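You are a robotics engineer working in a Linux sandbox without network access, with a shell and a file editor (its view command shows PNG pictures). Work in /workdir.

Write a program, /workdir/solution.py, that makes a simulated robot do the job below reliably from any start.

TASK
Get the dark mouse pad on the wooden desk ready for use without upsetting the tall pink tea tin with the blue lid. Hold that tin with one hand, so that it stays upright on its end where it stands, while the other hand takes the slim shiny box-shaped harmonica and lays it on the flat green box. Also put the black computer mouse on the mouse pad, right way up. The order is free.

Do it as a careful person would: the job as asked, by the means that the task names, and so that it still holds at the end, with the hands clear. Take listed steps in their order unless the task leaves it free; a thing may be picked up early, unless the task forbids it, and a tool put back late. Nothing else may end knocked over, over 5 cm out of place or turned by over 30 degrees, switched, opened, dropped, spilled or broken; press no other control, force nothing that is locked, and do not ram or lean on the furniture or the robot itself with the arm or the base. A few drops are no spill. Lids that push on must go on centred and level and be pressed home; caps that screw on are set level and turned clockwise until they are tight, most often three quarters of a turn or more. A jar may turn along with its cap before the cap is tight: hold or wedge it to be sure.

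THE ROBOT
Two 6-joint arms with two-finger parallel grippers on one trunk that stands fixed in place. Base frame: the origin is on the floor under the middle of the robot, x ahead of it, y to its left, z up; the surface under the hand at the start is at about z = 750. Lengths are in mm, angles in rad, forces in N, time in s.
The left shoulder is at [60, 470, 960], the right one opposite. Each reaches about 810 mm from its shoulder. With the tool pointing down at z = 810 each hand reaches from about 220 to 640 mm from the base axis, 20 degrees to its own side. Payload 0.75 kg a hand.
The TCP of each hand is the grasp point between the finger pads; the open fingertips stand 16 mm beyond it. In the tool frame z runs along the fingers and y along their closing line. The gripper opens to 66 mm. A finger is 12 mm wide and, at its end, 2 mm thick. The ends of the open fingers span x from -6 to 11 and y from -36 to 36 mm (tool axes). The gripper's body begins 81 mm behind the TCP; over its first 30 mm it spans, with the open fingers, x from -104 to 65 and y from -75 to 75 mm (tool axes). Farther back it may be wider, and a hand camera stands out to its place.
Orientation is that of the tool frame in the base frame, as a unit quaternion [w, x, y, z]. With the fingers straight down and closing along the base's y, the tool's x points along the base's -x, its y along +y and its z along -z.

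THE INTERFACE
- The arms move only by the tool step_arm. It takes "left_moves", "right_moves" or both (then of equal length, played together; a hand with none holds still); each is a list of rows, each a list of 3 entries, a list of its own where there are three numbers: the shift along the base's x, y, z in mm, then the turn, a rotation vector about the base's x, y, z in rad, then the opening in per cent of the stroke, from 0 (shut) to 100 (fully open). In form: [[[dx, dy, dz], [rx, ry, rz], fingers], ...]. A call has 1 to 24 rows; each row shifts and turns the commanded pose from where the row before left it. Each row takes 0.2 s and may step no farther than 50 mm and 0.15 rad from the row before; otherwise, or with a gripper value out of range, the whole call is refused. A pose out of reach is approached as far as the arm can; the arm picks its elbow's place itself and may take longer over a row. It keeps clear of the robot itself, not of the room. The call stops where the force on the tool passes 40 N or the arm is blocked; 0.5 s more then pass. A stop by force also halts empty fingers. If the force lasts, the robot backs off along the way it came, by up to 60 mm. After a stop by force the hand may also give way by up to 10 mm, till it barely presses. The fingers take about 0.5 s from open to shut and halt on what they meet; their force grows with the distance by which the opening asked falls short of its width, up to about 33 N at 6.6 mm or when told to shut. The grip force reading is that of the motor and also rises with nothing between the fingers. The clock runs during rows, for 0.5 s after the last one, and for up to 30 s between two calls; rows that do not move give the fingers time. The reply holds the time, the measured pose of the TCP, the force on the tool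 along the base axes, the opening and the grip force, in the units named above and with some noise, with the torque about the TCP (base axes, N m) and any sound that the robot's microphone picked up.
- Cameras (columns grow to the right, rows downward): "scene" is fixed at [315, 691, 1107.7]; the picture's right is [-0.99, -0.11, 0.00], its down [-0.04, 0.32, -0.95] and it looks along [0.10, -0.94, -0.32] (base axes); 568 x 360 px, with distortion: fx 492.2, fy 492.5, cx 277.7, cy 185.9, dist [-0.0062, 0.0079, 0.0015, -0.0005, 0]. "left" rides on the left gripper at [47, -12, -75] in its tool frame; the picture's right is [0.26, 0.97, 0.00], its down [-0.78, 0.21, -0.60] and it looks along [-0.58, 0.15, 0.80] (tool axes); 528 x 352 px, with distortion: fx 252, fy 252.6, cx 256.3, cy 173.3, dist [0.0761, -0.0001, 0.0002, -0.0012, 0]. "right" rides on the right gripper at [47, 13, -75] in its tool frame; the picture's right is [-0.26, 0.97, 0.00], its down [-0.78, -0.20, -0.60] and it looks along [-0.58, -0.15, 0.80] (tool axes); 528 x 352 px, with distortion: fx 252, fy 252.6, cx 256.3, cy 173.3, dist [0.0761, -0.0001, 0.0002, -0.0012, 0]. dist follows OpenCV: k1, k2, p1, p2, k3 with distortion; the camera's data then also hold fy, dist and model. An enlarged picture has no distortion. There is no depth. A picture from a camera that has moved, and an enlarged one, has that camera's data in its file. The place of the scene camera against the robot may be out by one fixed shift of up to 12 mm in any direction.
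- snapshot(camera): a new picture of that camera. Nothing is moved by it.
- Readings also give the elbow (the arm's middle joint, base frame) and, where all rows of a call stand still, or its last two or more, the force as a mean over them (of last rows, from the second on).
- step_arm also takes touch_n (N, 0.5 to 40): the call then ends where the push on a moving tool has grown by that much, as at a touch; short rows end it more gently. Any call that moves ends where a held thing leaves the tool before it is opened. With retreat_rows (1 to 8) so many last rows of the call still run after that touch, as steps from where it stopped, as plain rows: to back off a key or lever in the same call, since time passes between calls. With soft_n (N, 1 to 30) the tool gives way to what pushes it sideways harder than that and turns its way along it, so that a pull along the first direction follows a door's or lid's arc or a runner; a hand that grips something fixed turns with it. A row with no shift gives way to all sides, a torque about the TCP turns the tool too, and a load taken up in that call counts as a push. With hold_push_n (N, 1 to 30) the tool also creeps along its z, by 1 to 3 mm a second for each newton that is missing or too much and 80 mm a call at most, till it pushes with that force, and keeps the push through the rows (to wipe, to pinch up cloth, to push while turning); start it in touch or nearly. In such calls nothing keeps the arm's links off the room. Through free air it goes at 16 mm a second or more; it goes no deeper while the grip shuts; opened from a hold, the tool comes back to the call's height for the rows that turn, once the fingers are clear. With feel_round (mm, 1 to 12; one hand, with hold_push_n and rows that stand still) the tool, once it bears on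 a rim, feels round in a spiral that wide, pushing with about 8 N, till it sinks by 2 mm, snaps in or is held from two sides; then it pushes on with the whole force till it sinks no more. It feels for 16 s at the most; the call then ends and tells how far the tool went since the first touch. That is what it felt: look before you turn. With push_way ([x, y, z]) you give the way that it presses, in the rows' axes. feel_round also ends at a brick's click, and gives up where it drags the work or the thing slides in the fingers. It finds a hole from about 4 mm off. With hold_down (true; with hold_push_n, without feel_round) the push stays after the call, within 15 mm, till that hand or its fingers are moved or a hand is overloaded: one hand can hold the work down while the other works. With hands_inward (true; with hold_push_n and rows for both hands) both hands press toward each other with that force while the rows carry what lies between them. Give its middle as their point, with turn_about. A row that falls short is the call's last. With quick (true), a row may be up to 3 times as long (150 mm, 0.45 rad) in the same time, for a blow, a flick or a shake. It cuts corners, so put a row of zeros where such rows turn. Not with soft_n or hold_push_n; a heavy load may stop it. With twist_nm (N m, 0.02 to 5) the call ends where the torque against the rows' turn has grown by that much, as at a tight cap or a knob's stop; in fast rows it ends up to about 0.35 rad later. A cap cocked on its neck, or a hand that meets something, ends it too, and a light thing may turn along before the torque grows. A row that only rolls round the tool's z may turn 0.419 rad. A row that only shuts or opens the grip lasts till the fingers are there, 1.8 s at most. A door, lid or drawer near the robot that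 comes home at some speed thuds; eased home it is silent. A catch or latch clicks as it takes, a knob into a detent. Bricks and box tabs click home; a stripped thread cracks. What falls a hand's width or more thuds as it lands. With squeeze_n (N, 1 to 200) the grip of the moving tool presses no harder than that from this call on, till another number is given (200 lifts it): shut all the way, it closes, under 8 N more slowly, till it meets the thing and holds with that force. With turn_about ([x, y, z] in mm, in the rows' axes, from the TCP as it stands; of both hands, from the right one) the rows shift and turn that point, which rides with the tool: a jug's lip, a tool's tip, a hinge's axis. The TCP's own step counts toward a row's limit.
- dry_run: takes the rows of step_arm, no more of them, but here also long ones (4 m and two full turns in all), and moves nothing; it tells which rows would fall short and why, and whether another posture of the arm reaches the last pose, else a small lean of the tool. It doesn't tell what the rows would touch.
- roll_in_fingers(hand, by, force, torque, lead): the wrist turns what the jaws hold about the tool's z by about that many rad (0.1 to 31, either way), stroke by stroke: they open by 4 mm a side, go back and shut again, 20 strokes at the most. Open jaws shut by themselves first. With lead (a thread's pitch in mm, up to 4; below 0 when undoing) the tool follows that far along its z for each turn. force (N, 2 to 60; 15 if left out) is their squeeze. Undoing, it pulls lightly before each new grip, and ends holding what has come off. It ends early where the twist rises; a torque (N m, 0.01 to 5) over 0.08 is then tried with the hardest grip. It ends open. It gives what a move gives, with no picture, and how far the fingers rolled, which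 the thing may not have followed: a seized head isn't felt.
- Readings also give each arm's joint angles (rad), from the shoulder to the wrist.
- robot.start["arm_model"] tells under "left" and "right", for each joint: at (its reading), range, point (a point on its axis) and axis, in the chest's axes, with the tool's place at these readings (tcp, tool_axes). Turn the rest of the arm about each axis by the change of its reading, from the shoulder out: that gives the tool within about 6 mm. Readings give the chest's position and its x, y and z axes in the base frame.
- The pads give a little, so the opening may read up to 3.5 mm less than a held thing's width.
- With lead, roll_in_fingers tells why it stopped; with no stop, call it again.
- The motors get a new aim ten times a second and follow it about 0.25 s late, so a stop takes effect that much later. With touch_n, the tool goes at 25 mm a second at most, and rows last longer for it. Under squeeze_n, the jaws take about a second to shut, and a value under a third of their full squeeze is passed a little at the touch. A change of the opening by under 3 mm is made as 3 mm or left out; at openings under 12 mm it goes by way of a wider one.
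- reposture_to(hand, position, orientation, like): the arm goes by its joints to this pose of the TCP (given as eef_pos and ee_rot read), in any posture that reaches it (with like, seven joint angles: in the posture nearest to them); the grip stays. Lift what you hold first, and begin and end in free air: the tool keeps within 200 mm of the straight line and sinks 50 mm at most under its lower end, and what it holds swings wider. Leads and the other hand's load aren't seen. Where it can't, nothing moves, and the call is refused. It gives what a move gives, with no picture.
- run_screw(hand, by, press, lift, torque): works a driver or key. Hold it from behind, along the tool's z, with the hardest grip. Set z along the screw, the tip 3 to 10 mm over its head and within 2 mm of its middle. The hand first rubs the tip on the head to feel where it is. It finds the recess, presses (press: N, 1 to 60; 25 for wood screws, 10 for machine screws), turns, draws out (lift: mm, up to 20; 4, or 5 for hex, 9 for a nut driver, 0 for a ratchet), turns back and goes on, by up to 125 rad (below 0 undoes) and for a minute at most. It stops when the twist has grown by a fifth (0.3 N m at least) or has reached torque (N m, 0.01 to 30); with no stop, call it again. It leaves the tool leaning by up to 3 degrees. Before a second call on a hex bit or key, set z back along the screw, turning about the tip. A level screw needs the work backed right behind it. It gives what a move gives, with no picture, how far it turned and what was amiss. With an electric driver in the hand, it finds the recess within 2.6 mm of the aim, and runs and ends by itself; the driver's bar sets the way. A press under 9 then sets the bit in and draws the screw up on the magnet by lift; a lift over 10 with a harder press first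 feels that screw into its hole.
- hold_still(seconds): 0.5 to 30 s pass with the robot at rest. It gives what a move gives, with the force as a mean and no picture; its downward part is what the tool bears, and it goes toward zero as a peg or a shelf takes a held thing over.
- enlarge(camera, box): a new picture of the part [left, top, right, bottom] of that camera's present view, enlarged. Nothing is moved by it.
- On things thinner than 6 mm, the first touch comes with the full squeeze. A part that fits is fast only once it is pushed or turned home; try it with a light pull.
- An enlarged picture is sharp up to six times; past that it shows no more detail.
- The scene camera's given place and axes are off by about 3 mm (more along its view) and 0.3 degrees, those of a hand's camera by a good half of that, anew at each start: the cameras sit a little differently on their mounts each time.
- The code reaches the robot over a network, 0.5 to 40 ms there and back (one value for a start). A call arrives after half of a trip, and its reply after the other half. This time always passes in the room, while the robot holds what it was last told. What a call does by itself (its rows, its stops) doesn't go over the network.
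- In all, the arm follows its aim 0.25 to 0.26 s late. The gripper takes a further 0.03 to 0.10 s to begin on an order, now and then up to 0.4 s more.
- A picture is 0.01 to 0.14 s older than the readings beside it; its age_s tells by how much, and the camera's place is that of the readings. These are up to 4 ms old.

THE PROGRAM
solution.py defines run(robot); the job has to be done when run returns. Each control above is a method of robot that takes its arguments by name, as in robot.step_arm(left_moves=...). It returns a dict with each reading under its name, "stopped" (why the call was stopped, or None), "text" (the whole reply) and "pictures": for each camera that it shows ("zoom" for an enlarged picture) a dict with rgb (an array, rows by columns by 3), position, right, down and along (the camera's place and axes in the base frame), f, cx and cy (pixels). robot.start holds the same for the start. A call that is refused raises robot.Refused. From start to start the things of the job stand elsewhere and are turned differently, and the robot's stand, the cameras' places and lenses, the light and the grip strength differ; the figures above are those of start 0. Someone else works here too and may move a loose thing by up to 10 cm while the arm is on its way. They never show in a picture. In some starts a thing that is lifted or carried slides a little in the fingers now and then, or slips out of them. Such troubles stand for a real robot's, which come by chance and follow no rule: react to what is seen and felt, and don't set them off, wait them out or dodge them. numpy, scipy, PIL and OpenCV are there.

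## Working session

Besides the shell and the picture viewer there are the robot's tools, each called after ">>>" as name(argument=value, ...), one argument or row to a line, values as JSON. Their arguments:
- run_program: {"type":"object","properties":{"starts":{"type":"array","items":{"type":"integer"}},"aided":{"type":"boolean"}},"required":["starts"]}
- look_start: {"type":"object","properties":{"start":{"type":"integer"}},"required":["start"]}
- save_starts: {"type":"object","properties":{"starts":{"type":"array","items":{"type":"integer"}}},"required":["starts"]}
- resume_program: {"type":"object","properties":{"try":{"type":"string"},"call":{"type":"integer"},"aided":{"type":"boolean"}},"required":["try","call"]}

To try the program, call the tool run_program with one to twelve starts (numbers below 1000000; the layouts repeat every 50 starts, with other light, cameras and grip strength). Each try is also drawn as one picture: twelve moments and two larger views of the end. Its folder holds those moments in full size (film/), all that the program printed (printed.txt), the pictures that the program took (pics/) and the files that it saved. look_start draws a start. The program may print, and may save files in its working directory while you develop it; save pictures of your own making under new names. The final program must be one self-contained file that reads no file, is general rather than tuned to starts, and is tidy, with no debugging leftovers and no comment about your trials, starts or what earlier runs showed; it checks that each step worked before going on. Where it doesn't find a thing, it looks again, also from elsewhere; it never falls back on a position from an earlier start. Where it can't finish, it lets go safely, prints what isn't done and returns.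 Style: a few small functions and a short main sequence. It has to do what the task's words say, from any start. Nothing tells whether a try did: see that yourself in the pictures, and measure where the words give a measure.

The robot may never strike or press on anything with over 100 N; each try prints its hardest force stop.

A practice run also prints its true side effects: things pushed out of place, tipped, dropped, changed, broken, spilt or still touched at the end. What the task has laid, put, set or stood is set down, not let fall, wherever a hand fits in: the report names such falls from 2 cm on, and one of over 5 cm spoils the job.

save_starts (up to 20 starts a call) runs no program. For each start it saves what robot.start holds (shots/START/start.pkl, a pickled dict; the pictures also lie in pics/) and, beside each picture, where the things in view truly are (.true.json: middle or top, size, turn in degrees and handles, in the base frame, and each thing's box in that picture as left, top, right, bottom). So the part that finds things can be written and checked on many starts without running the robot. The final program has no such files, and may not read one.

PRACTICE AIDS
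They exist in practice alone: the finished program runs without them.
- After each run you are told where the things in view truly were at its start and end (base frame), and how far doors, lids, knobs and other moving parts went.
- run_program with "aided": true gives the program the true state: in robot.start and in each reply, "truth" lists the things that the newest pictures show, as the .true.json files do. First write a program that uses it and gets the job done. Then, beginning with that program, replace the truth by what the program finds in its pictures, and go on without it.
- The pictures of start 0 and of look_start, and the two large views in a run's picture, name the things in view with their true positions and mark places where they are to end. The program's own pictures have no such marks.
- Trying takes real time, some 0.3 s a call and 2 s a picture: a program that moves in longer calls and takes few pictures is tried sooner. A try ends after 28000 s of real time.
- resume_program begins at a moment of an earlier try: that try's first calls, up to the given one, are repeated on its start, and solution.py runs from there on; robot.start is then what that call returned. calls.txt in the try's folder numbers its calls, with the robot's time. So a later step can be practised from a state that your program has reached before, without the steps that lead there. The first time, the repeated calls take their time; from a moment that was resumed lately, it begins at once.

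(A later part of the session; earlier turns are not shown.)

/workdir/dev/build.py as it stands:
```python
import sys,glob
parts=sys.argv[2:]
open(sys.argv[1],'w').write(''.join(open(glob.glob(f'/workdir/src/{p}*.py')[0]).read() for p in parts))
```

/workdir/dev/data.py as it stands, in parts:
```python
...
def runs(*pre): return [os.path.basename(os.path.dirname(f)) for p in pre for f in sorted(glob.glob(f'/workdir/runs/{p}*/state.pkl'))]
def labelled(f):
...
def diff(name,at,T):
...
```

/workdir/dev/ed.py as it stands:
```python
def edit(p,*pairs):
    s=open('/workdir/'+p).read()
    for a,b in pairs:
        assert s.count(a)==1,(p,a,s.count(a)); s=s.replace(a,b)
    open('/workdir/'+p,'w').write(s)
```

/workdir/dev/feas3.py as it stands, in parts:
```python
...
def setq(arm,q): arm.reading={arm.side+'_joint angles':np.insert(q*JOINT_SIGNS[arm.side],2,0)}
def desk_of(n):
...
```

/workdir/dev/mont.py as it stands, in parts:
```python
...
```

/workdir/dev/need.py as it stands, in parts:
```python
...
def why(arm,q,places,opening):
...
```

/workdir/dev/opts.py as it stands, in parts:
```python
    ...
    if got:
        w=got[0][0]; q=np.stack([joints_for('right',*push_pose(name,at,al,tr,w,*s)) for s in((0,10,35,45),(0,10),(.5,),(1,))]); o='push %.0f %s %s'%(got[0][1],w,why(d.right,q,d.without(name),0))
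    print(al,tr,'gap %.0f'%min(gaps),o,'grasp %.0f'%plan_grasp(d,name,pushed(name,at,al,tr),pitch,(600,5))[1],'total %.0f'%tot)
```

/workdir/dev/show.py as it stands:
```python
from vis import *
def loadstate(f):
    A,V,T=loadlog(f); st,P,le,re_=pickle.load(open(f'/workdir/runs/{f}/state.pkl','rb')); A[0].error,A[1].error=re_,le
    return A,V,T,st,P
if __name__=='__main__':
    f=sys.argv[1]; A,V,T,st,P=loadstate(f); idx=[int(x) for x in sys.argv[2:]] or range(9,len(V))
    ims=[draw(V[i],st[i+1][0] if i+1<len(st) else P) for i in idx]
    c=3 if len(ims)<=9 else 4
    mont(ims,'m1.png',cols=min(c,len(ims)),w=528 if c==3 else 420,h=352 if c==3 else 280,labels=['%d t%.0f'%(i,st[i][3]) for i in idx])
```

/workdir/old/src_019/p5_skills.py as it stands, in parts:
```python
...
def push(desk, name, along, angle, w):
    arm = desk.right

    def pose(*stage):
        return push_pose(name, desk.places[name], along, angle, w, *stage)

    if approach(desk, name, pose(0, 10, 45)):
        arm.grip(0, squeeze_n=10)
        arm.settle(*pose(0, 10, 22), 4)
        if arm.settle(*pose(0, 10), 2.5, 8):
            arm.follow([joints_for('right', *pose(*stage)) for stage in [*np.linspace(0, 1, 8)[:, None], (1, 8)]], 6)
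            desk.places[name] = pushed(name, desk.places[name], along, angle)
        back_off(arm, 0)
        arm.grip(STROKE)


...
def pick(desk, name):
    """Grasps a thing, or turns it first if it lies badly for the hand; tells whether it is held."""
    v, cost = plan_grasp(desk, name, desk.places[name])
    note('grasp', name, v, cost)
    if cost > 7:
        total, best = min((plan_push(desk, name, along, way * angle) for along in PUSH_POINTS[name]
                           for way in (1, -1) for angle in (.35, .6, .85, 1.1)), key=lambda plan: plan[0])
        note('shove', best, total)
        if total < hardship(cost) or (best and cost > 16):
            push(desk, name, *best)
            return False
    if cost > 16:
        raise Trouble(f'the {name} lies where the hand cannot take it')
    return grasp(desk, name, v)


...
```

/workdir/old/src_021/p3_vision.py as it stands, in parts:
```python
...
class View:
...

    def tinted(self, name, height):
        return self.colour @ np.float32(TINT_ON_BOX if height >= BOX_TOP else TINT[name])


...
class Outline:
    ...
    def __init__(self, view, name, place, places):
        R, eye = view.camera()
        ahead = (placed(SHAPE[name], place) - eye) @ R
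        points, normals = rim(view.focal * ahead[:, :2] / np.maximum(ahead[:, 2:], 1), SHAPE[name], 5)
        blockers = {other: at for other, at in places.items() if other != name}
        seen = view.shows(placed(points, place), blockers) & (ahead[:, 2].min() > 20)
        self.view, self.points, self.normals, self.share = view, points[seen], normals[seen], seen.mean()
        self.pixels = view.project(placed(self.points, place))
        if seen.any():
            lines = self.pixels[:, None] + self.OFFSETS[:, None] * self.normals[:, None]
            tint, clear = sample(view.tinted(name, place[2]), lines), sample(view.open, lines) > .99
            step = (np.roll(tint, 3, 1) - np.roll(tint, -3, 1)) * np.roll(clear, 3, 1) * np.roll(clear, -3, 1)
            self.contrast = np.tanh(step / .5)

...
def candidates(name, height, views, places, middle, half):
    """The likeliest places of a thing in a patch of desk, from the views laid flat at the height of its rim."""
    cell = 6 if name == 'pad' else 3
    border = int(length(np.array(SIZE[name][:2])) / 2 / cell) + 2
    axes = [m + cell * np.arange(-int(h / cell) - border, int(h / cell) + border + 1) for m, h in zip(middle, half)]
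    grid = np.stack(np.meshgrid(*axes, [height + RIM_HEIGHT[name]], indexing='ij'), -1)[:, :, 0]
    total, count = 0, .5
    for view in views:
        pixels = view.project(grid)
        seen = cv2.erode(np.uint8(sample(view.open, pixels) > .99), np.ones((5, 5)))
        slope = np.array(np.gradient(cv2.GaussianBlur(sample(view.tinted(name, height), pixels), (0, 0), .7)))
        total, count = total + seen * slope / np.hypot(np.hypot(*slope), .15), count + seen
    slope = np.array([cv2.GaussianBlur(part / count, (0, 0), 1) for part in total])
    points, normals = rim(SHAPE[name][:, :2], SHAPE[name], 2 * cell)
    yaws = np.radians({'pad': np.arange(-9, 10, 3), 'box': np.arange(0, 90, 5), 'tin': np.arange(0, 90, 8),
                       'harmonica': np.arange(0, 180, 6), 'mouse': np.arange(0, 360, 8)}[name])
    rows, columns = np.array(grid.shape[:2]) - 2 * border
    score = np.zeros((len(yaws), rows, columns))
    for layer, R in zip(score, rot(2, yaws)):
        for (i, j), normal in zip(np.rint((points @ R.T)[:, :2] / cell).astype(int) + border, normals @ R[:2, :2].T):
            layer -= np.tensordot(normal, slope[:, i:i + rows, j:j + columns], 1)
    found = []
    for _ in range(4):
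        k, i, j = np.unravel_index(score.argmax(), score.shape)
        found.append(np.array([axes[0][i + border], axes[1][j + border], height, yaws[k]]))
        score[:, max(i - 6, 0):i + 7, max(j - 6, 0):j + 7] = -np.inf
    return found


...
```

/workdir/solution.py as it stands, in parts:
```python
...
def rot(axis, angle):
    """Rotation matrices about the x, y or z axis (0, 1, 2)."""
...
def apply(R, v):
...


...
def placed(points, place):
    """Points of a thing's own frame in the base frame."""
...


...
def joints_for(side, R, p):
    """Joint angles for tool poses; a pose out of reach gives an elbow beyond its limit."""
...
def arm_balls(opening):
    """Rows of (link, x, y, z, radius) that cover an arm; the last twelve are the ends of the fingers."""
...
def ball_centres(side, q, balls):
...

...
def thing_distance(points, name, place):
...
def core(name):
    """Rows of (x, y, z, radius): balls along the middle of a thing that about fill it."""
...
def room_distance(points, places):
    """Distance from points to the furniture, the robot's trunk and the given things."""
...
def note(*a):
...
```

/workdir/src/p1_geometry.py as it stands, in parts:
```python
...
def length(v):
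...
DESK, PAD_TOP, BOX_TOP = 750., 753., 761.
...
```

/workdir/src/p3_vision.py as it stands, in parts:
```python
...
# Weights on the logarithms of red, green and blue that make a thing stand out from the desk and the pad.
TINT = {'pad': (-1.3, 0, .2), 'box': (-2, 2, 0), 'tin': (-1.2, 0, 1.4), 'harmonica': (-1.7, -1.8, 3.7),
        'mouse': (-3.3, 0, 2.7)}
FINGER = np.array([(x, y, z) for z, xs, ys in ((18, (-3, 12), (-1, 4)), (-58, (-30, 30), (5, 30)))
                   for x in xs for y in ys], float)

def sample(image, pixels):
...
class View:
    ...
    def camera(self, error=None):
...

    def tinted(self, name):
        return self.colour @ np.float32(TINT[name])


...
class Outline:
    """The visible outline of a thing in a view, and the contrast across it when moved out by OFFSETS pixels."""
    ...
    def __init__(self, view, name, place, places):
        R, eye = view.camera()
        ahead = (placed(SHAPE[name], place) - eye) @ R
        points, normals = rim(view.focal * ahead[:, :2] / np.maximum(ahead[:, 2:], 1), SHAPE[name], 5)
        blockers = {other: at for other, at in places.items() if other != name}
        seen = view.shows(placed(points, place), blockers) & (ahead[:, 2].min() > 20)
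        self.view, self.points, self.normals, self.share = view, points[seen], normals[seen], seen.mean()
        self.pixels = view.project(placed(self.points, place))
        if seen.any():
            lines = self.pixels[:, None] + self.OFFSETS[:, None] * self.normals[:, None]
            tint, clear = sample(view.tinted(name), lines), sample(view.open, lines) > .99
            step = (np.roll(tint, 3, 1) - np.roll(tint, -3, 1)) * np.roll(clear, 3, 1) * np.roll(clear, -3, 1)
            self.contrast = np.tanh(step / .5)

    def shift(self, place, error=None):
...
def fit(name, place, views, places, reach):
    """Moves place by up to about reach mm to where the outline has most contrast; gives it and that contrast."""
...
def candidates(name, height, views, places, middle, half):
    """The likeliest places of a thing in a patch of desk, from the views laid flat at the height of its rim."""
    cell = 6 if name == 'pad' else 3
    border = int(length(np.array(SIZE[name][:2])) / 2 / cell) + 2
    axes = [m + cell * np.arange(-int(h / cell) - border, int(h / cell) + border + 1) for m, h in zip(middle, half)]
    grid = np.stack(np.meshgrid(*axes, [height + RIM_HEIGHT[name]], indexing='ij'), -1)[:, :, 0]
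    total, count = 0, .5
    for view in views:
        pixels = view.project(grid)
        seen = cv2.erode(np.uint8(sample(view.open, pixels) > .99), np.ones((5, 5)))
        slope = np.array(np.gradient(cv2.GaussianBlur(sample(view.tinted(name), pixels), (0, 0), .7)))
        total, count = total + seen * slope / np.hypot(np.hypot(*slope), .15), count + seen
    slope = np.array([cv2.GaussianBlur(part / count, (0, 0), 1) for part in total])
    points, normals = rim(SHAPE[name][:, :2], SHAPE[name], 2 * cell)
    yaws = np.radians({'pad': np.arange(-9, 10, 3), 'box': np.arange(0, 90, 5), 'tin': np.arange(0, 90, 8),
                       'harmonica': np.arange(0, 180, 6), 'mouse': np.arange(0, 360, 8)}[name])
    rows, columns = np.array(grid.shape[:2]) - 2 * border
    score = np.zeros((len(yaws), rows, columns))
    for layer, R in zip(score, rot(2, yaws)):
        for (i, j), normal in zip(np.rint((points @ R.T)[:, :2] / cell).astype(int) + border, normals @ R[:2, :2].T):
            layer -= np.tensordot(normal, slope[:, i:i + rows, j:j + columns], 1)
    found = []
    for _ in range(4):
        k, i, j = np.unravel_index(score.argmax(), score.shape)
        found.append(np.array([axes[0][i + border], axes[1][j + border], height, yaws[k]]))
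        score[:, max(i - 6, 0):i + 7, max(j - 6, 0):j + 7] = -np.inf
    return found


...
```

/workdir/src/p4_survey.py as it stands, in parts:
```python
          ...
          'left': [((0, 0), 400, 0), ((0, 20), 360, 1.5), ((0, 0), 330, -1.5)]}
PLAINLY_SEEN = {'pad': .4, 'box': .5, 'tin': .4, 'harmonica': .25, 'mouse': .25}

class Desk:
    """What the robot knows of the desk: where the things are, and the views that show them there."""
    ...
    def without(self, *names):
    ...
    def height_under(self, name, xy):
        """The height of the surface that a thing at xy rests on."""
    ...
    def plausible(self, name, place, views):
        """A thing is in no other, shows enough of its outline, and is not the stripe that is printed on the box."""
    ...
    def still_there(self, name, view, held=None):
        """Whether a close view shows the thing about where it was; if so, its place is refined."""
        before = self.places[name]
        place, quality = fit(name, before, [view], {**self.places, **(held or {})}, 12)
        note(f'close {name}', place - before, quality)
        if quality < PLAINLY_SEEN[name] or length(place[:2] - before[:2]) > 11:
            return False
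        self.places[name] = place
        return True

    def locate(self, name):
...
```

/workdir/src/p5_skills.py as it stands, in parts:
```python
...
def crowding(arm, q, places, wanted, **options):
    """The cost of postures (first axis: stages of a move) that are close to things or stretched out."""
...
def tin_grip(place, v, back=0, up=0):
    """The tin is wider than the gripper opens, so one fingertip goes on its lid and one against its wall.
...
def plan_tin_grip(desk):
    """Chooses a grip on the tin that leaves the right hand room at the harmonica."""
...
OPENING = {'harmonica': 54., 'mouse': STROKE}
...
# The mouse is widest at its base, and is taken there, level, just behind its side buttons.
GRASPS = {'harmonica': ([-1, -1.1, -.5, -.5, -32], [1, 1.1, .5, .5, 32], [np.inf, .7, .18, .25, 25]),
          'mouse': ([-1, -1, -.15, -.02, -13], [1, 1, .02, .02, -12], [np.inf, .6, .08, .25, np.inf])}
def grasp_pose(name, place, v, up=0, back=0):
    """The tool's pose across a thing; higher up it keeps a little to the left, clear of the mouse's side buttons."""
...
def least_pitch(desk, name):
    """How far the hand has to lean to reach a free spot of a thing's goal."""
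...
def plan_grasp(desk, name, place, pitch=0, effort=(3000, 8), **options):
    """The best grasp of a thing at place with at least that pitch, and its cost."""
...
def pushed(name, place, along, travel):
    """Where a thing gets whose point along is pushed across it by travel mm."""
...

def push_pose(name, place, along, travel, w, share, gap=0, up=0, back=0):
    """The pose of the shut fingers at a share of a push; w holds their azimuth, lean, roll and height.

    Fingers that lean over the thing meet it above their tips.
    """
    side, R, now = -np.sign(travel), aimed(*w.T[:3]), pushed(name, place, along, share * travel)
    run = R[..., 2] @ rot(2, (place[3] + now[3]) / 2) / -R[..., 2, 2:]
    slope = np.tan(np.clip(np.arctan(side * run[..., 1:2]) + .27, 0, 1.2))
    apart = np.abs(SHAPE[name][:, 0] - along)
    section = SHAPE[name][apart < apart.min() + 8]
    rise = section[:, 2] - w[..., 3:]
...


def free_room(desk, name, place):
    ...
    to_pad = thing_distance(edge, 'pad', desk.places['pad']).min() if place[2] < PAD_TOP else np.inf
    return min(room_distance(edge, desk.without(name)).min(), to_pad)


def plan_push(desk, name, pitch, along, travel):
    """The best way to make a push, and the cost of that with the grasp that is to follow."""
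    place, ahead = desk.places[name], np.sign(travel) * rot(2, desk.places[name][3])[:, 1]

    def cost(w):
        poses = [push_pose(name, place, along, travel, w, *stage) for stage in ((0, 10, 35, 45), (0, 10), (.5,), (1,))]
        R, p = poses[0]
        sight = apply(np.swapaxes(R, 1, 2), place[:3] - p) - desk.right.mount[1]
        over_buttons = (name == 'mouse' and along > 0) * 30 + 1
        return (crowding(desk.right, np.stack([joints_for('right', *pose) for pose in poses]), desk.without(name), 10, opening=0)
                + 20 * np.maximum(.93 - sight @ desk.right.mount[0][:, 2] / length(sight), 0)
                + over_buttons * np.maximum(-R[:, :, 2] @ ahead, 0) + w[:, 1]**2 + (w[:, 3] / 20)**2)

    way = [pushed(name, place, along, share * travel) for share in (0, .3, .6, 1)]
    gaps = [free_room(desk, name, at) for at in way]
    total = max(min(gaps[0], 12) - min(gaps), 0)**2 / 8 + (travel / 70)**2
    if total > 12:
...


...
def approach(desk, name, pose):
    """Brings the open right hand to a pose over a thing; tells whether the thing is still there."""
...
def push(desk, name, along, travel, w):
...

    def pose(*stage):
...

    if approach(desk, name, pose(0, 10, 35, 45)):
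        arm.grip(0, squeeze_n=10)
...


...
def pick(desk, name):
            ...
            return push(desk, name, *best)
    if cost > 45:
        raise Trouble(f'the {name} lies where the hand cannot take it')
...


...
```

```bash
cd /workdir/dev; export OMP_NUM_THREADS=1 OPENBLAS_NUM_THREADS=1; cat > sb.py <<'E'
"""multi-view search benchmark"""
from data import *
import multiprocessing as mp, solution as S
R=[labelled(f) for f in runs('019','020','021','022','023')]
name=sys.argv[2]
def found(views,T):
    d=Desk.__new__(Desk); d.places={k:v for k,v in T.items() if k in {'tin':('room','pad'),'box':('room','pad','tin'),'mouse':('room','pad','tin','box'),'harmonica':('room','pad','tin','box','mouse')}[name]}
    rest=d.places; out=[]
    for at in candidates(name,PAD_TOP,views,rest,rest['room'][:2]+(-45,-85),(190,250)):
        at[2]=d.height_under(name,at[:2])
        for heading in (0,np.pi) if name=='mouse' else (0,):
            p,q=fit(name,at+(0,0,0,heading),views,rest,10)
            if d.plausible(name,p,views): out.append((p,q))
    return out
def trial(w):
    TINT[name]=w; o=str(w)
    for label,sel in (('all',lambda r:r[:9]),('two',lambda r:r[1:3])):
        E=[]
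        for r in R:
            V=sel(r); T=r[0].truth; F=found(V,T); tr=[(q,diff(name,p,T[name])) for p,q in F if length(p[:2]-T[name][:2])<15]
            good=[t for t in tr if abs(t[1][2])<.5]; rev=[t[0] for t in tr if abs(t[1][2])>2]
            q,e=max(good,key=lambda t:t[0]) if good else (0,np.zeros(3))
            E.append([q,*e,max([q for p,q in F if length(p[:2]-T[name][:2])>=15],default=0),q-max(rev,default=0)])
        E=np.array(E); a=np.abs(E); ok=E[:,0]>0
        o+='\n  %s miss %d q %.2f %.2f false %.2f %.2f margin %.2f | bias %s along %.1f %.1f across %.1f %.1f yaw %.2f | rev %.2f %.2f'%(label,(~ok).sum(),E[ok,0].min(),np.median(E[ok,0]),np.median(E[:,4]),E[:,4].max(),(E[ok,0]-E[ok,4]).min(),E[ok,1:3].mean(0).round(1),np.median(a[:,1]),a[:,1].max(),np.median(a[:,2]),a[:,2].max(),a[:,3].max(),E[ok,5].min(),np.median(E[ok,5]))
    return o
if __name__=='__main__':
    with mp.Pool(2) as p:
        for o in p.imap(trial,eval(sys.argv[1])): print(o,flush=True)
E
time python sb.py "[(-1.5,0,.7),(-2.4,0,1.7),(-3.3,0,2.7),(-3.3,1.3,1.3)]" mouse; python sb.py "[(-1.2,0,1.4),(-1,-1.5,2.8)]" tin;  python sb.py "[(-1.7,-1.8,3.7),(-1.4,0,1.6)]" harmonica; python sb.py "[(-2,2,0),(-2,3,-1)]" box
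```

```text
multiprocessing.pool.RemoteTraceback: 
"""
Traceback (most recent call last):
  File "/workdir/dev/sb.py", line 20, in trial
    V=sel(r); T=r[0].truth; F=found(V,T); tr=[(q,diff(name,p,T[name])) for p,q in F if length(p[:2]-T[name][:2])<15]
                              ~~~~~^^^^^
  File "/workdir/dev/sb.py", line 7, in found
    d=Desk.__new__(Desk); d.places={k:v for k,v in T.items() if k in {'tin':('room','pad'),'box':('room','pad','tin'),'mouse':('room','pad','tin','box'),'harmonica':('room','pad','tin','box','mouse')}[name]}
      ^^^^
NameError: name 'Desk' is not defined. Did you mean: 'DESK'?
"""

The above exception was the direct cause of the following exception:

Traceback (most recent call last):
  File "/workdir/dev/sb.py", line 29, in <module>
    for o in p.imap(trial,eval(sys.argv[1])): print(o,flush=True)
             ~~~~~~^^^^^^^^^^^^^^^^^^^^^^^^^
NameError: name 'Desk' is not defined

real	0m2.335s
user	0m1.019s
sys	0m1.319s
multiprocessing.pool.RemoteTraceback: 
"""
Traceback (most recent call last):
  File "/workdir/dev/sb.py", line 20, in trial
    V=sel(r); T=r[0].truth; F=found(V,T); tr=[(q,diff(name,p,T[name])) for p,q in F if length(p[:2]-T[name][:2])<15]
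                              ~~~~~^^^^^
  File "/workdir/dev/sb.py", line 7, in found
    d=Desk.__new__(Desk); d.places={k:v for k,v in T.items() if k in {'tin':('room','pad'),'box':('room','pad','tin'),'mouse':('room','pad','tin','box'),'harmonica':('room','pad','tin','box','mouse')}[name]}
      ^^^^
NameError: name 'Desk' is not defined. Did you mean: 'DESK'?
"""

The above exception was the direct cause of the following exception:

Traceback (most recent call last):
  File "/workdir/dev/sb.py", line 29, in <module>
    for o in p.imap(trial,eval(sys.argv[1])): print(o,flush=True)
             ~~~~~~^^^^^^^^^^^^^^^^^^^^^^^^^
NameError: name 'Desk' is not defined
multiprocessing.pool.RemoteTraceback: 
"""
Traceback (most recent call last):
  File "/workdir/dev/sb.py", line 20, in trial
    V=sel(r); T=r[0].truth; F=found(V,T); tr=[(q,diff(name,p,T[name])) for p,q in F if length(p[:2]-T[name][:2])<15]
                              ~~~~~^^^^^
  File "/workdir/dev/sb.py", line 7, in found
    d=Desk.__new__(Desk); d.places={k:v for k,v in T.items() if k in {'tin':('room','pad'),'box':('room','pad','tin'),'mouse':('room','pad','tin','box'),'harmonica':('room','pad','tin','box','mouse')}[name]}
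      ^^^^
NameError: name 'Desk' is not defined. Did you mean: 'DESK'?
"""

The above exception was the direct cause of the following exception:

Traceback (most recent call last):
  File "/workdir/dev/sb.py", line 29, in <module>
    for o in p.imap(trial,eval(sys.argv[1])): print(o,flush=True)
             ~~~~~~^^^^^^^^^^^^^^^^^^^^^^^^^
NameError: name 'Desk' is not defined
multiprocessing.pool.RemoteTraceback: 
"""
Traceback (most recent call last):
  File "/workdir/dev/sb.py", line 20, in trial
    V=sel(r); T=r[0].truth; F=found(V,T); tr=[(q,diff(name,p,T[name])) for p,q in F if length(p[:2]-T[name][:2])<15]
                              ~~~~~^^^^^
  File "/workdir/dev/sb.py", line 7, in found
    d=Desk.__new__(Desk); d.places={k:v for k,v in T.items() if k in {'tin':('room','pad'),'box':('room','pad','tin'),'mouse':('room','pad','tin','box'),'harmonica':('room','pad','tin','box','mouse')}[name]}
      ^^^^
NameError: name 'Desk' is not defined. Did you mean: 'DESK'?
"""

The above exception was the direct cause of the following exception:

Traceback (most recent call last):
  File "/workdir/dev/sb.py", line 29, in <module>
    for o in p.imap(trial,eval(sys.argv[1])): print(o,flush=True)
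             ~~~~~~^^^^^^^^^^^^^^^^^^^^^^^^^
NameError: name 'Desk' is not defined
```

```bash
cd /workdir/dev; export OMP_NUM_THREADS=1 OPENBLAS_NUM_THREADS=1; cat vis.py | head -50
```

```text
import sys,time,pickle,types,importlib,subprocess,glob
subprocess.run('python /workdir/dev/build.py /tmp/sol_v.py p1 p2 p3',shell=True); sys.path.insert(0,'/tmp')
from sol_v import *
import sol_v as S
from lib import truth,padxy,bright
from mont import mont
from feas2 import places_of
np.set_printoptions(precision=2,suppress=True,linewidth=200)
def loadlog(f):
    start,pad,m,L=pickle.load(open(f'/workdir/runs/{f}/log.pkl','rb'))
    rb=types.SimpleNamespace(start=start); A={h:Arm(rb,h) for h in ('right','left')}; V=[]
    for h,q,oq,w,pic in L:
        rb.snapshot=lambda camera:{'pictures':{h:pic}}; A[h].reading={h+'_joint angles':np.insert(q*JOINT_SIGNS[h],2,0),h+'_grip_width':w}
        v=View(A[h]); v.rgb=pic['rgb']; V.append(v)
    n=int(f.split('start')[1])%50
    return list(A.values()),V,places_of(truth(n),padxy(n))
def draw(v,places,k=1):
    im=bright(v.rgb,.7); im[v.open<.5]//=2; im=cv2.resize(im,None,fx=k,fy=k,interpolation=cv2.INTER_CUBIC)
    for n,at in [kv for kv in places.items() if kv[0]!='room']:
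        for u in Outline(v,n,at,places).pixels: cv2.circle(im,tuple(np.rint((u+.5)*k-.5).astype(int)),1,(0,255,255),-1)
    return im
def rel(at,pad): return np.r_[((at[:3]-pad[:3])@rot(2,pad[3]))[:2],np.degrees(at[3]-pad[3])]
PER={'box':90,'tin':90,'harmonica':180,'mouse':360}
def err(n,P,T):
    e=rel(P[n],P['pad'])-rel(T[n],T['pad']); e[2]=(e[2]+PER[n]/2)%PER[n]-PER[n]/2; return e
if __name__=='__main__':
  ims=[]
  for f in sys.argv[1:]:
    A,V,T=loadlog(f); t=time.time()
    c=[fit('pad',at,V[:1],{},25) for at in candidates('pad',DESK,V[:1],{},(520,80),(170,260))]; print(c)
    P={'pad':max(c,key=lambda a:a[1])[0]}
    for i in range(len(V)):
        calibrate(A,V[:i+1],P); print(i,P['pad']-T['pad'],np.degrees(V[i].arm.error[:9]),V[i].arm.error[9:],'%.1f'%(time.time()-t))
    for n in ('tin','box','harmonica','mouse'):
        c=[fit(n,at,V,P,10) for at in candidates(n,T[n][2],V,P,P['pad'][:2]+(-45,-85),(190,250))]
        P[n]=max(c,key=lambda a:a[1])[0]; print(n,err(n,P,T),np.array([a[1] for a in c]),'%.1f'%(time.time()-t))
    calibrate(A,V,P); print(P['pad']-T['pad'],[(np.degrees(a.error[:9]),a.error[9:]) for a in A])
    ims+=[draw(v,P) for v in V]
  mont(ims[:9],'m1.png',cols=3,w=528,h=352)
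```

```bash
cd /workdir/dev; export OMP_NUM_THREADS=1 OPENBLAS_NUM_THREADS=1; sed -i 's/sol_v.py p1 p2 p3/sol_v.py p1 p2 p3 p4/' vis.py; sed -i 's/^import sol_v as S/import sol_v as S; S.note=lambda *a:None/' vis.py; sed -i 's/, solution as S//' sb.py
(time python sb.py "[(-1.5,0,.7),(-2.4,0,1.7),(-3.3,0,2.7),(-3.3,1.3,1.3)]" mouse; python sb.py "[(-1.2,0,1.4),(-1,-1.5,2.8)]" tin;  python sb.py "[(-1.7,-1.8,3.7),(-1.4,0,1.6)]" harmonica; python sb.py "[(-2,2,0),(-2,3,-1)]" box ) 2>&1 | tail -40
```

```text
(-1.5, 0, 0.7)
  all miss 0 q 0.71 0.78 false 0.33 0.45 margin 0.35 | bias [-0.6  0.1] along 0.9 1.5 across 0.4 0.8 yaw 0.04 | rev 0.07 0.12
  two miss 0 q 0.72 0.82 false 0.38 0.47 margin 0.32 | bias [-0.3  0.2] along 0.7 1.4 across 0.3 0.9 yaw 0.04 | rev 0.06 0.10
(-2.4, 0, 1.7)
  all miss 0 q 0.77 0.83 false 0.28 0.49 margin 0.39 | bias [-0.5  0.3] along 0.9 1.8 across 0.6 1.1 yaw 0.04 | rev 0.02 0.08
  two miss 0 q 0.81 0.87 false 0.39 0.58 margin 0.23 | bias [-0.3  0.3] along 1.1 1.9 across 0.7 1.9 yaw 0.06 | rev 0.02 0.07
(-3.3, 0, 2.7)
  all miss 0 q 0.80 0.83 false 0.00 0.41 margin 0.42 | bias [-0.3  0.6] along 1.0 3.0 across 1.0 2.0 yaw 0.05 | rev 0.01 0.06
  two miss 0 q 0.84 0.89 false 0.42 0.64 margin 0.21 | bias [-0.1  0.3] along 1.2 2.5 across 1.3 2.2 yaw 0.07 | rev 0.01 0.05
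(-3.3, 1.3, 1.3)
  all miss 0 q 0.77 0.81 false 0.00 0.46 margin 0.40 | bias [-0.4  0.4] along 0.8 1.9 across 0.7 1.2 yaw 0.04 | rev 0.02 0.07
  two miss 0 q 0.80 0.86 false 0.37 0.63 margin 0.20 | bias [-0.3  0.3] along 1.1 1.9 across 0.9 2.0 yaw 0.06 | rev 0.01 0.07

real	0m27.421s
user	0m50.395s
sys	0m1.475s
(-1.2, 0, 1.4)
  all miss 0 q 0.65 0.72 false 0.00 0.23 margin 0.49 | bias [ 0.2 -0. ] along 0.8 3.0 across 0.8 1.7 yaw 0.07 | rev 0.65 0.72
  two miss 15 q 0.51 0.74 false 0.26 0.47 margin 0.15 | bias [1.1 0.1] along 0.0 4.0 across 0.0 2.5 yaw 0.06 | rev 0.51 0.74
(-1, -1.5, 2.8)
  all miss 0 q 0.74 0.82 false 0.00 0.24 margin 0.51 | bias [0.2 0.1] along 1.0 1.6 across 1.1 2.0 yaw 0.05 | rev 0.74 0.82
  two miss 15 q 0.59 0.88 false 0.23 0.38 margin 0.38 | bias [1.  0.3] along 0.0 3.5 across 0.0 2.2 yaw 0.08 | rev 0.59 0.88
(-1.7, -1.8, 3.7)
  all miss 0 q 0.67 0.75 false 0.47 0.67 margin 0.10 | bias [0.1 0.9] along 0.5 1.5 across 0.8 2.4 yaw 0.02 | rev 0.67 0.75
  two miss 0 q 0.66 0.79 false 0.51 0.72 margin 0.06 | bias [0.  0.7] along 0.4 1.0 across 0.9 2.5 yaw 0.06 | rev 0.66 0.79
(-1.4, 0, 1.6)
  all miss 0 q 0.58 0.64 false 0.40 0.58 margin 0.09 | bias [0.1 1. ] along 0.5 1.5 across 0.8 2.2 yaw 0.02 | rev 0.58 0.64
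  two miss 0 q 0.57 0.67 false 0.41 0.57 margin 0.06 | bias [0.  0.7] along 0.4 1.0 across 1.2 2.5 yaw 0.07 | rev 0.57 0.67
(-2, 2, 0)
  all miss 0 q 0.76 0.85 false 0.50 0.75 margin 0.06 | bias [-0.1 -0.5] along 0.4 1.5 across 0.7 1.9 yaw 0.02 | rev 0.76 0.85
  two miss 3 q 0.77 0.87 false 0.42 0.72 margin 0.15 | bias [-0.3 -0.8] along 0.4 2.4 across 0.8 2.5 yaw 0.02 | rev 0.77 0.87
(-2, 3, -1)
  all miss 0 q 0.78 0.85 false 0.52 0.79 margin 0.03 | bias [-0.1 -0.6] along 0.4 1.4 across 0.7 1.9 yaw 0.03 | rev 0.78 0.85
  two miss 2 q 0.42 0.86 false 0.50 0.75 margin 0.09 | bias [-1.2 -0.6] along 0.8 13.3 across 0.7 1.9 yaw 0.02 | rev 0.42 0.86
```

```bash
cd /workdir/dev; export OMP_NUM_THREADS=1 OPENBLAS_NUM_THREADS=1; python - <<'E'
from ed import edit
edit('src/p3_vision.py',("            self.contrast = np.tanh(step / .5)\n","            self.contrast = step / np.hypot(cv2.dilate(np.abs(step), np.ones((1, 11))), .4)\n"),
 ("'tin': (-1.2, 0, 1.4)","'tin': (-1, -1.5, 2.8)"))
edit('dev/sb.py',("T[name][:2])>=15]","T[name][:2])>=45]"))
E
(python sb.py "[(-2.4,0,1.7),(-3.3,0,2.7)]" mouse; python sb.py "[(-1,-1.5,2.8)]" tin;  python sb.py "[(-1.7,-1.8,3.7)]" harmonica; python sb.py "[(-2,2,0)]" box; python mb.py "[((-2.4,0,1.7),1),((-3.3,0,2.7),1)]" mouse; python mb.py "[((-1.7,-1.8,3.7),1)]" harmonica ) 2>&1 | tail -40
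```

```text
(-2.4, 0, 1.7)
  all miss 0 q 0.68 0.73 false 0.00 0.46 margin 0.31 | bias [-0.5  0.3] along 1.0 1.6 across 0.5 1.3 yaw 0.04 | rev 0.03 0.10
  two miss 0 q 0.71 0.77 false 0.35 0.48 margin 0.23 | bias [-0.5  0.3] along 1.0 2.5 across 0.6 1.4 yaw 0.06 | rev 0.02 0.09
(-3.3, 0, 2.7)
  all miss 0 q 0.64 0.70 false 0.00 0.37 margin 0.32 | bias [-0.4  0.7] along 1.3 3.2 across 1.1 2.4 yaw 0.05 | rev 0.02 0.07
  two miss 0 q 0.66 0.74 false 0.36 0.47 margin 0.21 | bias [-0.3  0.6] along 1.5 3.8 across 1.4 2.9 yaw 0.07 | rev 0.01 0.06
(-1, -1.5, 2.8)
  all miss 0 q 0.63 0.70 false 0.00 0.10 margin 0.60 | bias [0.2 0.1] along 0.8 1.6 across 1.0 1.8 yaw 0.06 | rev 0.63 0.70
  two miss 15 q 0.49 0.81 false 0.20 0.28 margin 0.28 | bias [1.1 0.1] along 0.0 4.1 across 0.0 2.4 yaw 0.06 | rev 0.49 0.81
(-1.7, -1.8, 3.7)
  all miss 0 q 0.56 0.65 false 0.00 0.00 margin 0.56 | bias [0.1 1. ] along 0.5 1.6 across 1.0 2.5 yaw 0.02 | rev 0.56 0.65
  two miss 0 q 0.53 0.68 false 0.00 0.47 margin 0.07 | bias [-0.1  0.7] along 0.3 1.0 across 1.3 2.5 yaw 0.06 | rev 0.53 0.68
(-2, 2, 0)
  all miss 0 q 0.66 0.74 false 0.00 0.65 margin 0.06 | bias [-0.  -0.4] along 0.4 1.4 across 0.7 1.8 yaw 0.02 | rev 0.66 0.74
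  two miss 4 q 0.69 0.78 false 0.18 0.40 margin 0.41 | bias [-0.3 -0.5] along 0.4 2.2 across 0.3 1.6 yaw 0.02 | rev 0.69 0.78
((-2.4, 0, 1.7), 1)
   n23 bias [-0.3  0.4] along 1.4 4 across 0.9 3 yaw 0.06 q 0.71 0.72 0.78 false 0.33 0.46 rev -0.03 0.13
   n131 bias [0.1 0.4] along 1.1 23 across 1.3 18 yaw 0.04 q 0.22 0.51 0.69 false 0.23 0.32 rev -0.01 0.13
   n30 bias [-0.1  0.2] along 1.6 10 across 1.1 3 yaw 0.06 q 0.32 0.36 0.48 false 0.23 0.31 rev -0.01 0.06
((-3.3, 0, 2.7), 1)
   n23 bias [0.2 0.5] along 2.0 5 across 1.6 3 yaw 0.07 q 0.72 0.73 0.79 false 0.33 0.49 rev -0.11 0.11
   n131 bias [0.3 0.6] along 1.3 23 across 1.6 14 yaw 0.06 q 0.18 0.56 0.71 false 0.25 0.37 rev -0.02 0.12
   n30 bias [-1.   0.4] along 1.1 13 across 1.1 3 yaw 0.07 q 0.36 0.44 0.53 false 0.26 0.30 rev -0.04 0.05
((-1.7, -1.8, 3.7), 1)
   n54 bias [-0.2  0.8] along 0.8 11 across 0.9 4 yaw 0.03 q 0.47 0.56 0.68 false 0.38 0.56 rev 0.47 0.68
   n120 bias [1.1 1.3] along 1.4 19 across 1.8 14 yaw 0.04 q 0.35 0.50 0.67 false 0.39 0.65 rev 0.35 0.67
```

```bash
cd /workdir/dev; export OMP_NUM_THREADS=1 OPENBLAS_NUM_THREADS=1; python - <<'E'
from ed import edit
edit('src/p3_vision.py',("            self.contrast = step / np.hypot(cv2.dilate(np.abs(step), np.ones((1, 11))), .4)\n","            self.contrast = np.tanh(step / .5)\n"),
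 ("""        'mouse': (-3.3, 0, 2.7)}
""","""        'mouse': (-3.3, 0, 2.7)}
TINT_ON_WOOD = {**TINT, 'mouse': (-1.5, 0, .7)}
"""),
 ("""    def tinted(self, name):
        return self.colour @ np.float32(TINT[name])
""","""    def tinted(self, name, height):
        return self.colour @ np.float32((TINT_ON_WOOD if height < PAD_TOP else TINT)[name])
"""),
 ("sample(view.tinted(name), lines)","sample(view.tinted(name, place[2]), lines)"),
 ("sample(view.tinted(name), pixels)","sample(view.tinted(name, height), pixels)"))
edit('src/p4_survey.py',("{'pad': .4, 'box': .5, 'tin': .4, 'harmonica': .25, 'mouse': .25}","{'pad': .4, 'box': .6, 'tin': .5, 'harmonica': .5, 'mouse': .38}"),
 ('''        """Whether a close view shows the thing about where it was; if so, its place is refined."""
        before = self.places[name]
        place, quality = fit(name, before, [view], {**self.places, **(held or {})}, 12)
        note(f'close {name}', place - before, quality)
        if quality < PLAINLY_SEEN[name] or length(place[:2] - before[:2]) > 11:
            return False
        self.places[name] = place
        return True
''','''        """Whether a close view shows the thing about where it was; if so, its place is refined across the line of sight."""
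        before = self.places[name]
        place, quality = fit(name, before, [view], {**self.places, **(held or {})}, 14)
        move, sight = place - before, before[:3] - view.camera()[1]
        move[:2] -= sight[:2] * (move[:3] @ sight) / (sight @ sight)
        note(f'close {name}', place - before, move[:2], quality, Outline(view, name, before, {**self.without(name), **(held or {})}).share)
        if quality < PLAINLY_SEEN[name] or length(move[:2]) > 12:
            return False
        self.places[name] = before + move
        return True
'''))
edit('src/p5_skills.py',
('''def push_pose(name, place, along, travel, w, share, gap=0, up=0, back=0):''','''def overhang(R, ahead):
    """The angle by which the shut fingers, which widen toward the hand, lean over what they push ahead."""
    edges = np.array([(x, y, -1) for x in (-.38, .19) for y in (-.43, .43)]) @ np.swapaxes(R, -1, -2)
    return np.arctan2(edges @ ahead, edges[..., 2]).max(-1)


def push_pose(name, place, along, travel, w, share, gap=0, up=0, back=0):'''),
('''    run = R[..., 2] @ rot(2, (place[3] + now[3]) / 2) / -R[..., 2, 2:]
    slope = np.tan(np.clip(np.arctan(side * run[..., 1:2]) + .27, 0, 1.2))
''','''    midway = rot(2, (place[3] + now[3]) / 2)
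    run = R[..., 2] @ midway / -R[..., 2, 2:]
    slope = np.tan(np.clip(overhang(R, -side * midway[:, 1]), 0, 1.2))[..., None]
'''),
('''    return min(room_distance(edge, desk.without(name)).min(), to_pad)''','''    return min((room_distance(placed(core(name)[:, :3], place), desk.without(name)) - core(name)[:, 3]).min(), to_pad)'''),
('''    place, ahead = desk.places[name], np.sign(travel) * rot(2, desk.places[name][3])[:, 1]

    def cost(w):
        poses = [push_pose(name, place, along, travel, w, *stage) for stage in ((0, 10, 35, 45), (0, 10), (.5,), (1,))]
        R, p = poses[0]
        sight = apply(np.swapaxes(R, 1, 2), place[:3] - p) - desk.right.mount[1]
        over_buttons = (name == 'mouse' and along > 0) * 30 + 1
        return (crowding(desk.right, np.stack([joints_for('right', *pose) for pose in poses]), desk.without(name), 10, opening=0)
                + 20 * np.maximum(.93 - sight @ desk.right.mount[0][:, 2] / length(sight), 0)
                + over_buttons * np.maximum(-R[:, :, 2] @ ahead, 0) + w[:, 1]**2 + (w[:, 3] / 20)**2)

    way = [pushed(name, place, along, share * travel) for share in (0, .3, .6, 1)]
''','''    place, body = desk.places[name], arm_balls(0)[:-20]
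    way = [pushed(name, place, along, share * travel) for share in (0, .3, .6, 1)]
    ahead = np.sign(travel) * rot(2, way[2][3])[:, 1]

    def cost(w):
        poses = [push_pose(name, place, along, travel, w, *stage) for stage in ((0, 10, 45), (0, 10), (.6,), (1,))]
        q, (R, p) = np.stack([joints_for('right', *pose) for pose in poses]), poses[0]
        sight = apply(np.swapaxes(R, 1, 2), place[:3] - p) - desk.right.mount[1]
        from_body = np.min([thing_distance(centres, name, at) - body[:, 4]
                            for centres, at in zip(ball_centres('right', q[1:], body), (place, *way[2:]))], (0, 2))
        over_buttons = (name == 'mouse' and along > 0) * 30 + 1
        return (crowding(desk.right, q, desk.without(name), 10, opening=0) + np.maximum(8 - from_body, 0)**2 / 8
                + 5 * np.maximum(.9 - sight @ desk.right.mount[0][:, 2] / length(sight), 0)
                + (np.maximum(overhang(R, ahead) - .85, 0) / .1)**2
                + over_buttons * np.maximum(-R[:, :, 2] @ ahead, 0) + w[:, 1]**2 + (w[:, 3] / 20)**2)

'''),
("approach(desk, name, pose(0, 10, 35, 45))","approach(desk, name, pose(0, 10, 45))"),
("([-1, -1.1, -.5, -.5, -32], [1, 1.1, .5, .5, 32], [np.inf, .7, .18, .25, 25])","([-1, -1.1, -.5, -.7, -40], [1, 1.1, .5, .7, 40], [np.inf, .7, .3, .5, 28])"),
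("    if cost > 45:","    if cost > 16:"))
E
cd ..; python dev/build.py solution.py p1 p2 p3 p4 p5 x0; cd dev; time python feas3.py 2>&1 | tail -50
```

```text
1 mou 72 (1: -42 -38 lean 0.48 h 9) 0
5 mou 119 (10: -42 -70 lean 0.52 h 15) 0
7 mou 44 (3: -42 54 lean 0.59 h 18) 0
11 mou 207 (13: 42 90 lean 0.70 h 23) 1
12 mou 42 (2: -42 54 lean 0.53 h 13) 0
13 mou 797 (6: -42 -90 lean 0.62 h 22) 0
17 mou 33 (4: -42 -38 lean 0.72 h 9) 2
18 mou 384 (13: -42 54 lean 0.87 h 23) 3
20 mou 1087 (8: -42 -90 lean 0.80 h 23) 1
23 mou 22 (3: -42 38 lean 0.81 h 10) 2
26 mou 52 (3: -42 38 lean 0.52 h 22) 0
27 har 23
28 mou 151 (5: -42 54 lean 0.64 h 23) 1
29 har 15
29 mou 9 (3: -42 38 lean 0.66 h 14) 1
30 mou 89 (6: 42 -70 lean 0.74 h 23) 1
31 mou 236 (2: -42 -38 lean 0.49 h 9) 0
34 mou 1105
35 mou 110 (5: -18 -38 lean 0.62 h 22) 1
36 mou 18 (3: 42 -38 lean 0.65 h 17) 1
37 mou 9 (3: -42 38 lean 0.76 h 15) 1
38 mou 70 (3: -42 90 lean 0.51 h 8) 1
39 mou 204 (9: -42 54 lean 0.79 h 23) 1
real	5m59.383s
user	10m22.385s
sys	1m7.146s
```

View /workdir/dev/m1.png

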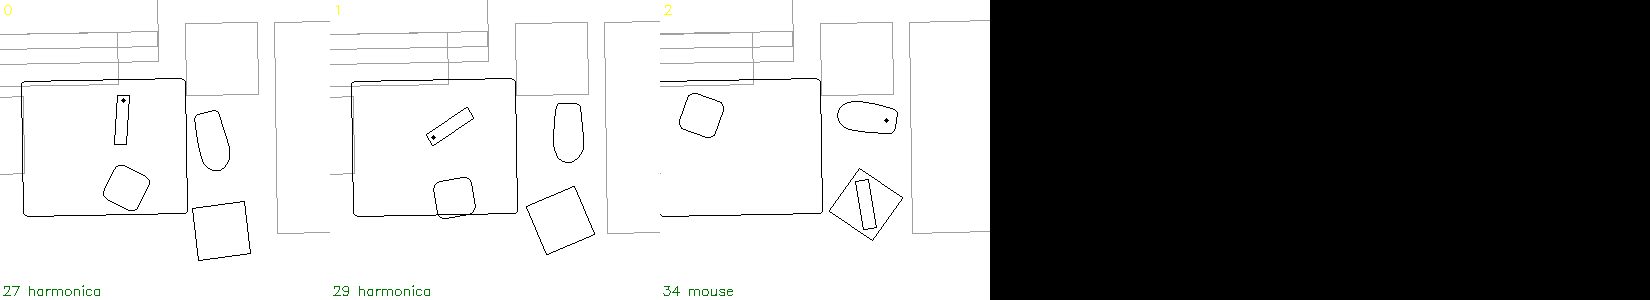

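```bash
cd /workdir/dev; export OMP_NUM_THREADS=1 OPENBLAS_NUM_THREADS=1; sed -i 's/((0,10,35,45),(0,10),(.5,),(1,))/((0,10,45),(0,10),(.6,),(1,))/' opts.py; python opts.py 34 m > a.txt & python opts.py 27 h > b.txt; wait; cat a.txt b.txt
```

```text
-42 -70 gap 11 push 28 [-0.19  0.96  0.07 22.63] har -1 box 14 room -2 q3 0.80 grasp 3 total inf
-42 -38 gap 11 push 26 [-0.19  1.03 -0.14 22.8 ] har 15 room 3 q3 0.85 grasp 853 total inf
-42 38 gap -13  grasp 1061 total inf
-42 70 gap -18  grasp 933 total inf
-18 -70 gap 2 push 90 [-0.33  0.91 -0.25 22.8 ] har 6 room -15 q3 0.71 grasp 332 total inf
-18 -38 gap 11 push 90 [-0.24  0.88 -0.17 22.8 ] room -15 q3 0.84 grasp 650 total inf
-18 38 gap -17  grasp 1787 total inf
-18 70 gap -18  grasp 2420 total inf
42 -70 gap 11 push 81 [-0.62  1.02 -0.75 22.79] har -5 box 7 room -6 q3 0.87 grasp 336 total inf
42 -38 gap 11 push 77 [-0.61  1.06 -0.76 22.8 ] har -3 box 2 room -3 desk 16 q3 0.88 grasp 641 total inf
42 38 gap -9  grasp 2273 total inf
42 70 gap -18  grasp 7027 total inf
-38 -70 gap 38 push 137 [ 1.05  0.87 -0.81 11.45] tin -21 mou 13 room -11 arm -20 q3 0.65 grasp 6 total inf
-38 -38 gap 38 push 147 [ 1.21  0.98  0.47 12.6 ] tin -20 mou 12 room -13 arm -12 q3 0.70 grasp 11 total inf
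-38 38 gap 38 push 46 [ 1.14  1.08  3.02 12.18] tin -9 mou -8 room -8 desk -7 arm 16 q3 1.07 grasp 185 total inf
-38 70 gap 38 push 113 [ 1.1   1.1   0.19 11.82] tin -20 mou -16 room -10 desk -1 arm 8 q3 0.79 grasp 118 total inf
0 -70 gap 38 push 263 [ 0.88  1.03  1.13 12.51] tin -22 mou 2 room -2 desk 12 arm -15 q3 0.63 grasp 1 total inf
0 -38 gap 38 push 290 [ 0.93  0.99  1.15 12.6 ] tin -25 room -4 arm -13 q3 0.58 grasp 5 total inf
0 38 gap 38 push 33 [ 0.9   0.88 -0.78 12.56] tin -6 mou 10 room -6 q3 0.75 grasp 137 total inf
0 70 gap 38 push 270 [ 0.9   1.09  3.7  12.6 ] tin -23 mou -21 room -4 desk -25 arm -15 q3 0.69 grasp 250 total inf
38 -70 gap 38 push 2144 [ 0.83  1.1  -2.38 12.6 ] tin -3 mou -8 room -10 desk -30 arm 11 q3 0.15 grasp 11 total inf
38 -38 gap 38 push 2141 [ 0.84  1.1   4.   12.6 ] tin 7 mou 3 room -11 desk -30 arm 12 q3 0.15 grasp 32 total inf
38 38 gap 38 push 225 [ 0.84  1.05  3.31 12.6 ] tin -16 mou -22 room -17 desk -7 q3 0.69 grasp 64 total inf
38 70 gap 38 push 314 [ 0.68  1.09  3.88 12.59] tin -22 mou -11 room -6 desk -28 arm -3 q3 0.67 grasp 48 total inf
```

```bash
cd /workdir/dev; export OMP_NUM_THREADS=1 OPENBLAS_NUM_THREADS=1; cat > wide.py <<'E'
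from need import *
def one(a):
    n,sk,ro=a; d=desk_of(n); name='harmonica'; low,high,usual=GRASPS[name]; low[3],high[3],low[2],high[2]=-sk,sk,-ro,ro; OPENING[name]=66 if sk>.7 else 54
    v=plan_tin_grip(d); setq(d.left,joints_for('left',*tin_grip(d.places['tin'],v)))
    pitch=least_pitch(d,name); v,c=plan_grasp(d,name,d.places[name],pitch)
    q=np.stack([joints_for('right',*grasp_pose(name,d.places[name],v,*a)) for a in ((0,0),(30,0),(25,45))])
    return '%d %s pitch %.2f cost %.1f %s | '%(n,a[1:],pitch,c,v)+' / '.join(why(d.right,x[None],d.without(name),OPENING[name]) for x in q)
if __name__=='__main__':
    import multiprocessing as mp
    with mp.Pool(2) as pool:
        for o in pool.imap(one,[(n,s,r) for n in (27,29,0,20) for s,r in ((.7,.5),(.9,.5),(.9,.7))]): print(o,flush=True)
E
python wide.py
```

```text
27 (0.7, 0.5) pitch 0.00 cost 22.3 [ 0.97 -0.88  0.27  0.63 22.16] | tin 0 room 1 desk 6 q3 0.83 / tin 1 room 3 q3 0.85 / room 6 q3 0.97
27 (0.9, 0.5) pitch 0.00 cost 27.0 [ 0.96 -0.79  0.31  0.61 13.71] | tin -1 room -0 q3 0.79 / tin -2 room 2 q3 0.80 / room 2 q3 0.87
27 (0.9, 0.7) pitch 0.00 cost 22.7 [ 0.19 -0.88  0.25  0.63 22.93] | tin -0 room 2 desk 7 q3 0.82 / tin 0 room 4 q3 0.84 / room 7 q3 0.96
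29 (0.7, 0.5) pitch 0.00 cost 14.7 [ -0.94  -0.41  -0.5   -0.64 -38.19] | tin 7 room 5 q3 0.66 / tin 5 room 7 q3 0.69 / room 7 q3 1.14
29 (0.9, 0.5) pitch 0.00 cost 16.2 [  0.04  -0.43  -0.47  -0.74 -38.42] | tin 7 room 4 q3 0.71 / tin 4 room 6 q3 0.73 / arm 4 q3 0.68
29 (0.9, 0.7) pitch 0.00 cost 7.5 [ -1.    -0.25  -0.6   -0.39 -35.92] | tin 13 room 11 arm 15 q3 0.70 / tin 12 room 13 arm 11 q3 0.72 / room 11 q3 1.12
0 (0.7, 0.5) pitch 0.00 cost 4.3 [ 0.08  0.9   0.25 -0.68  8.59] |  q3 0.80 /  q3 0.81 / mou 12 q3 1.21
0 (0.9, 0.5) pitch 0.00 cost 4.3 [ 0.82  0.89  0.29 -0.63  4.93] |  q3 0.79 /  q3 0.79 / mou 13 room 16 q3 1.19
0 (0.9, 0.7) pitch 0.00 cost 4.3 [ 0.54  0.89  0.28 -0.64  6.66] |  q3 0.79 /  q3 0.79 / mou 13 room 15 q3 1.19
20 (0.7, 0.5) pitch 0.00 cost 4.5 [ 0.87 -0.68 -0.39 -0.67  1.62] | room 13 q3 0.80 / room 13 q3 0.84 /  q3 0.98
20 (0.9, 0.5) pitch 0.00 cost 4.5 [ 0.51 -0.65 -0.42 -0.63  1.24] | room 15 q3 0.80 / room 14 q3 0.83 /  q3 0.97
20 (0.9, 0.7) pitch 0.00 cost 4.5 [ 0.5  -0.71 -0.35 -0.71  5.79] | room 13 q3 0.80 / room 13 q3 0.83 /  q3 0.96
```

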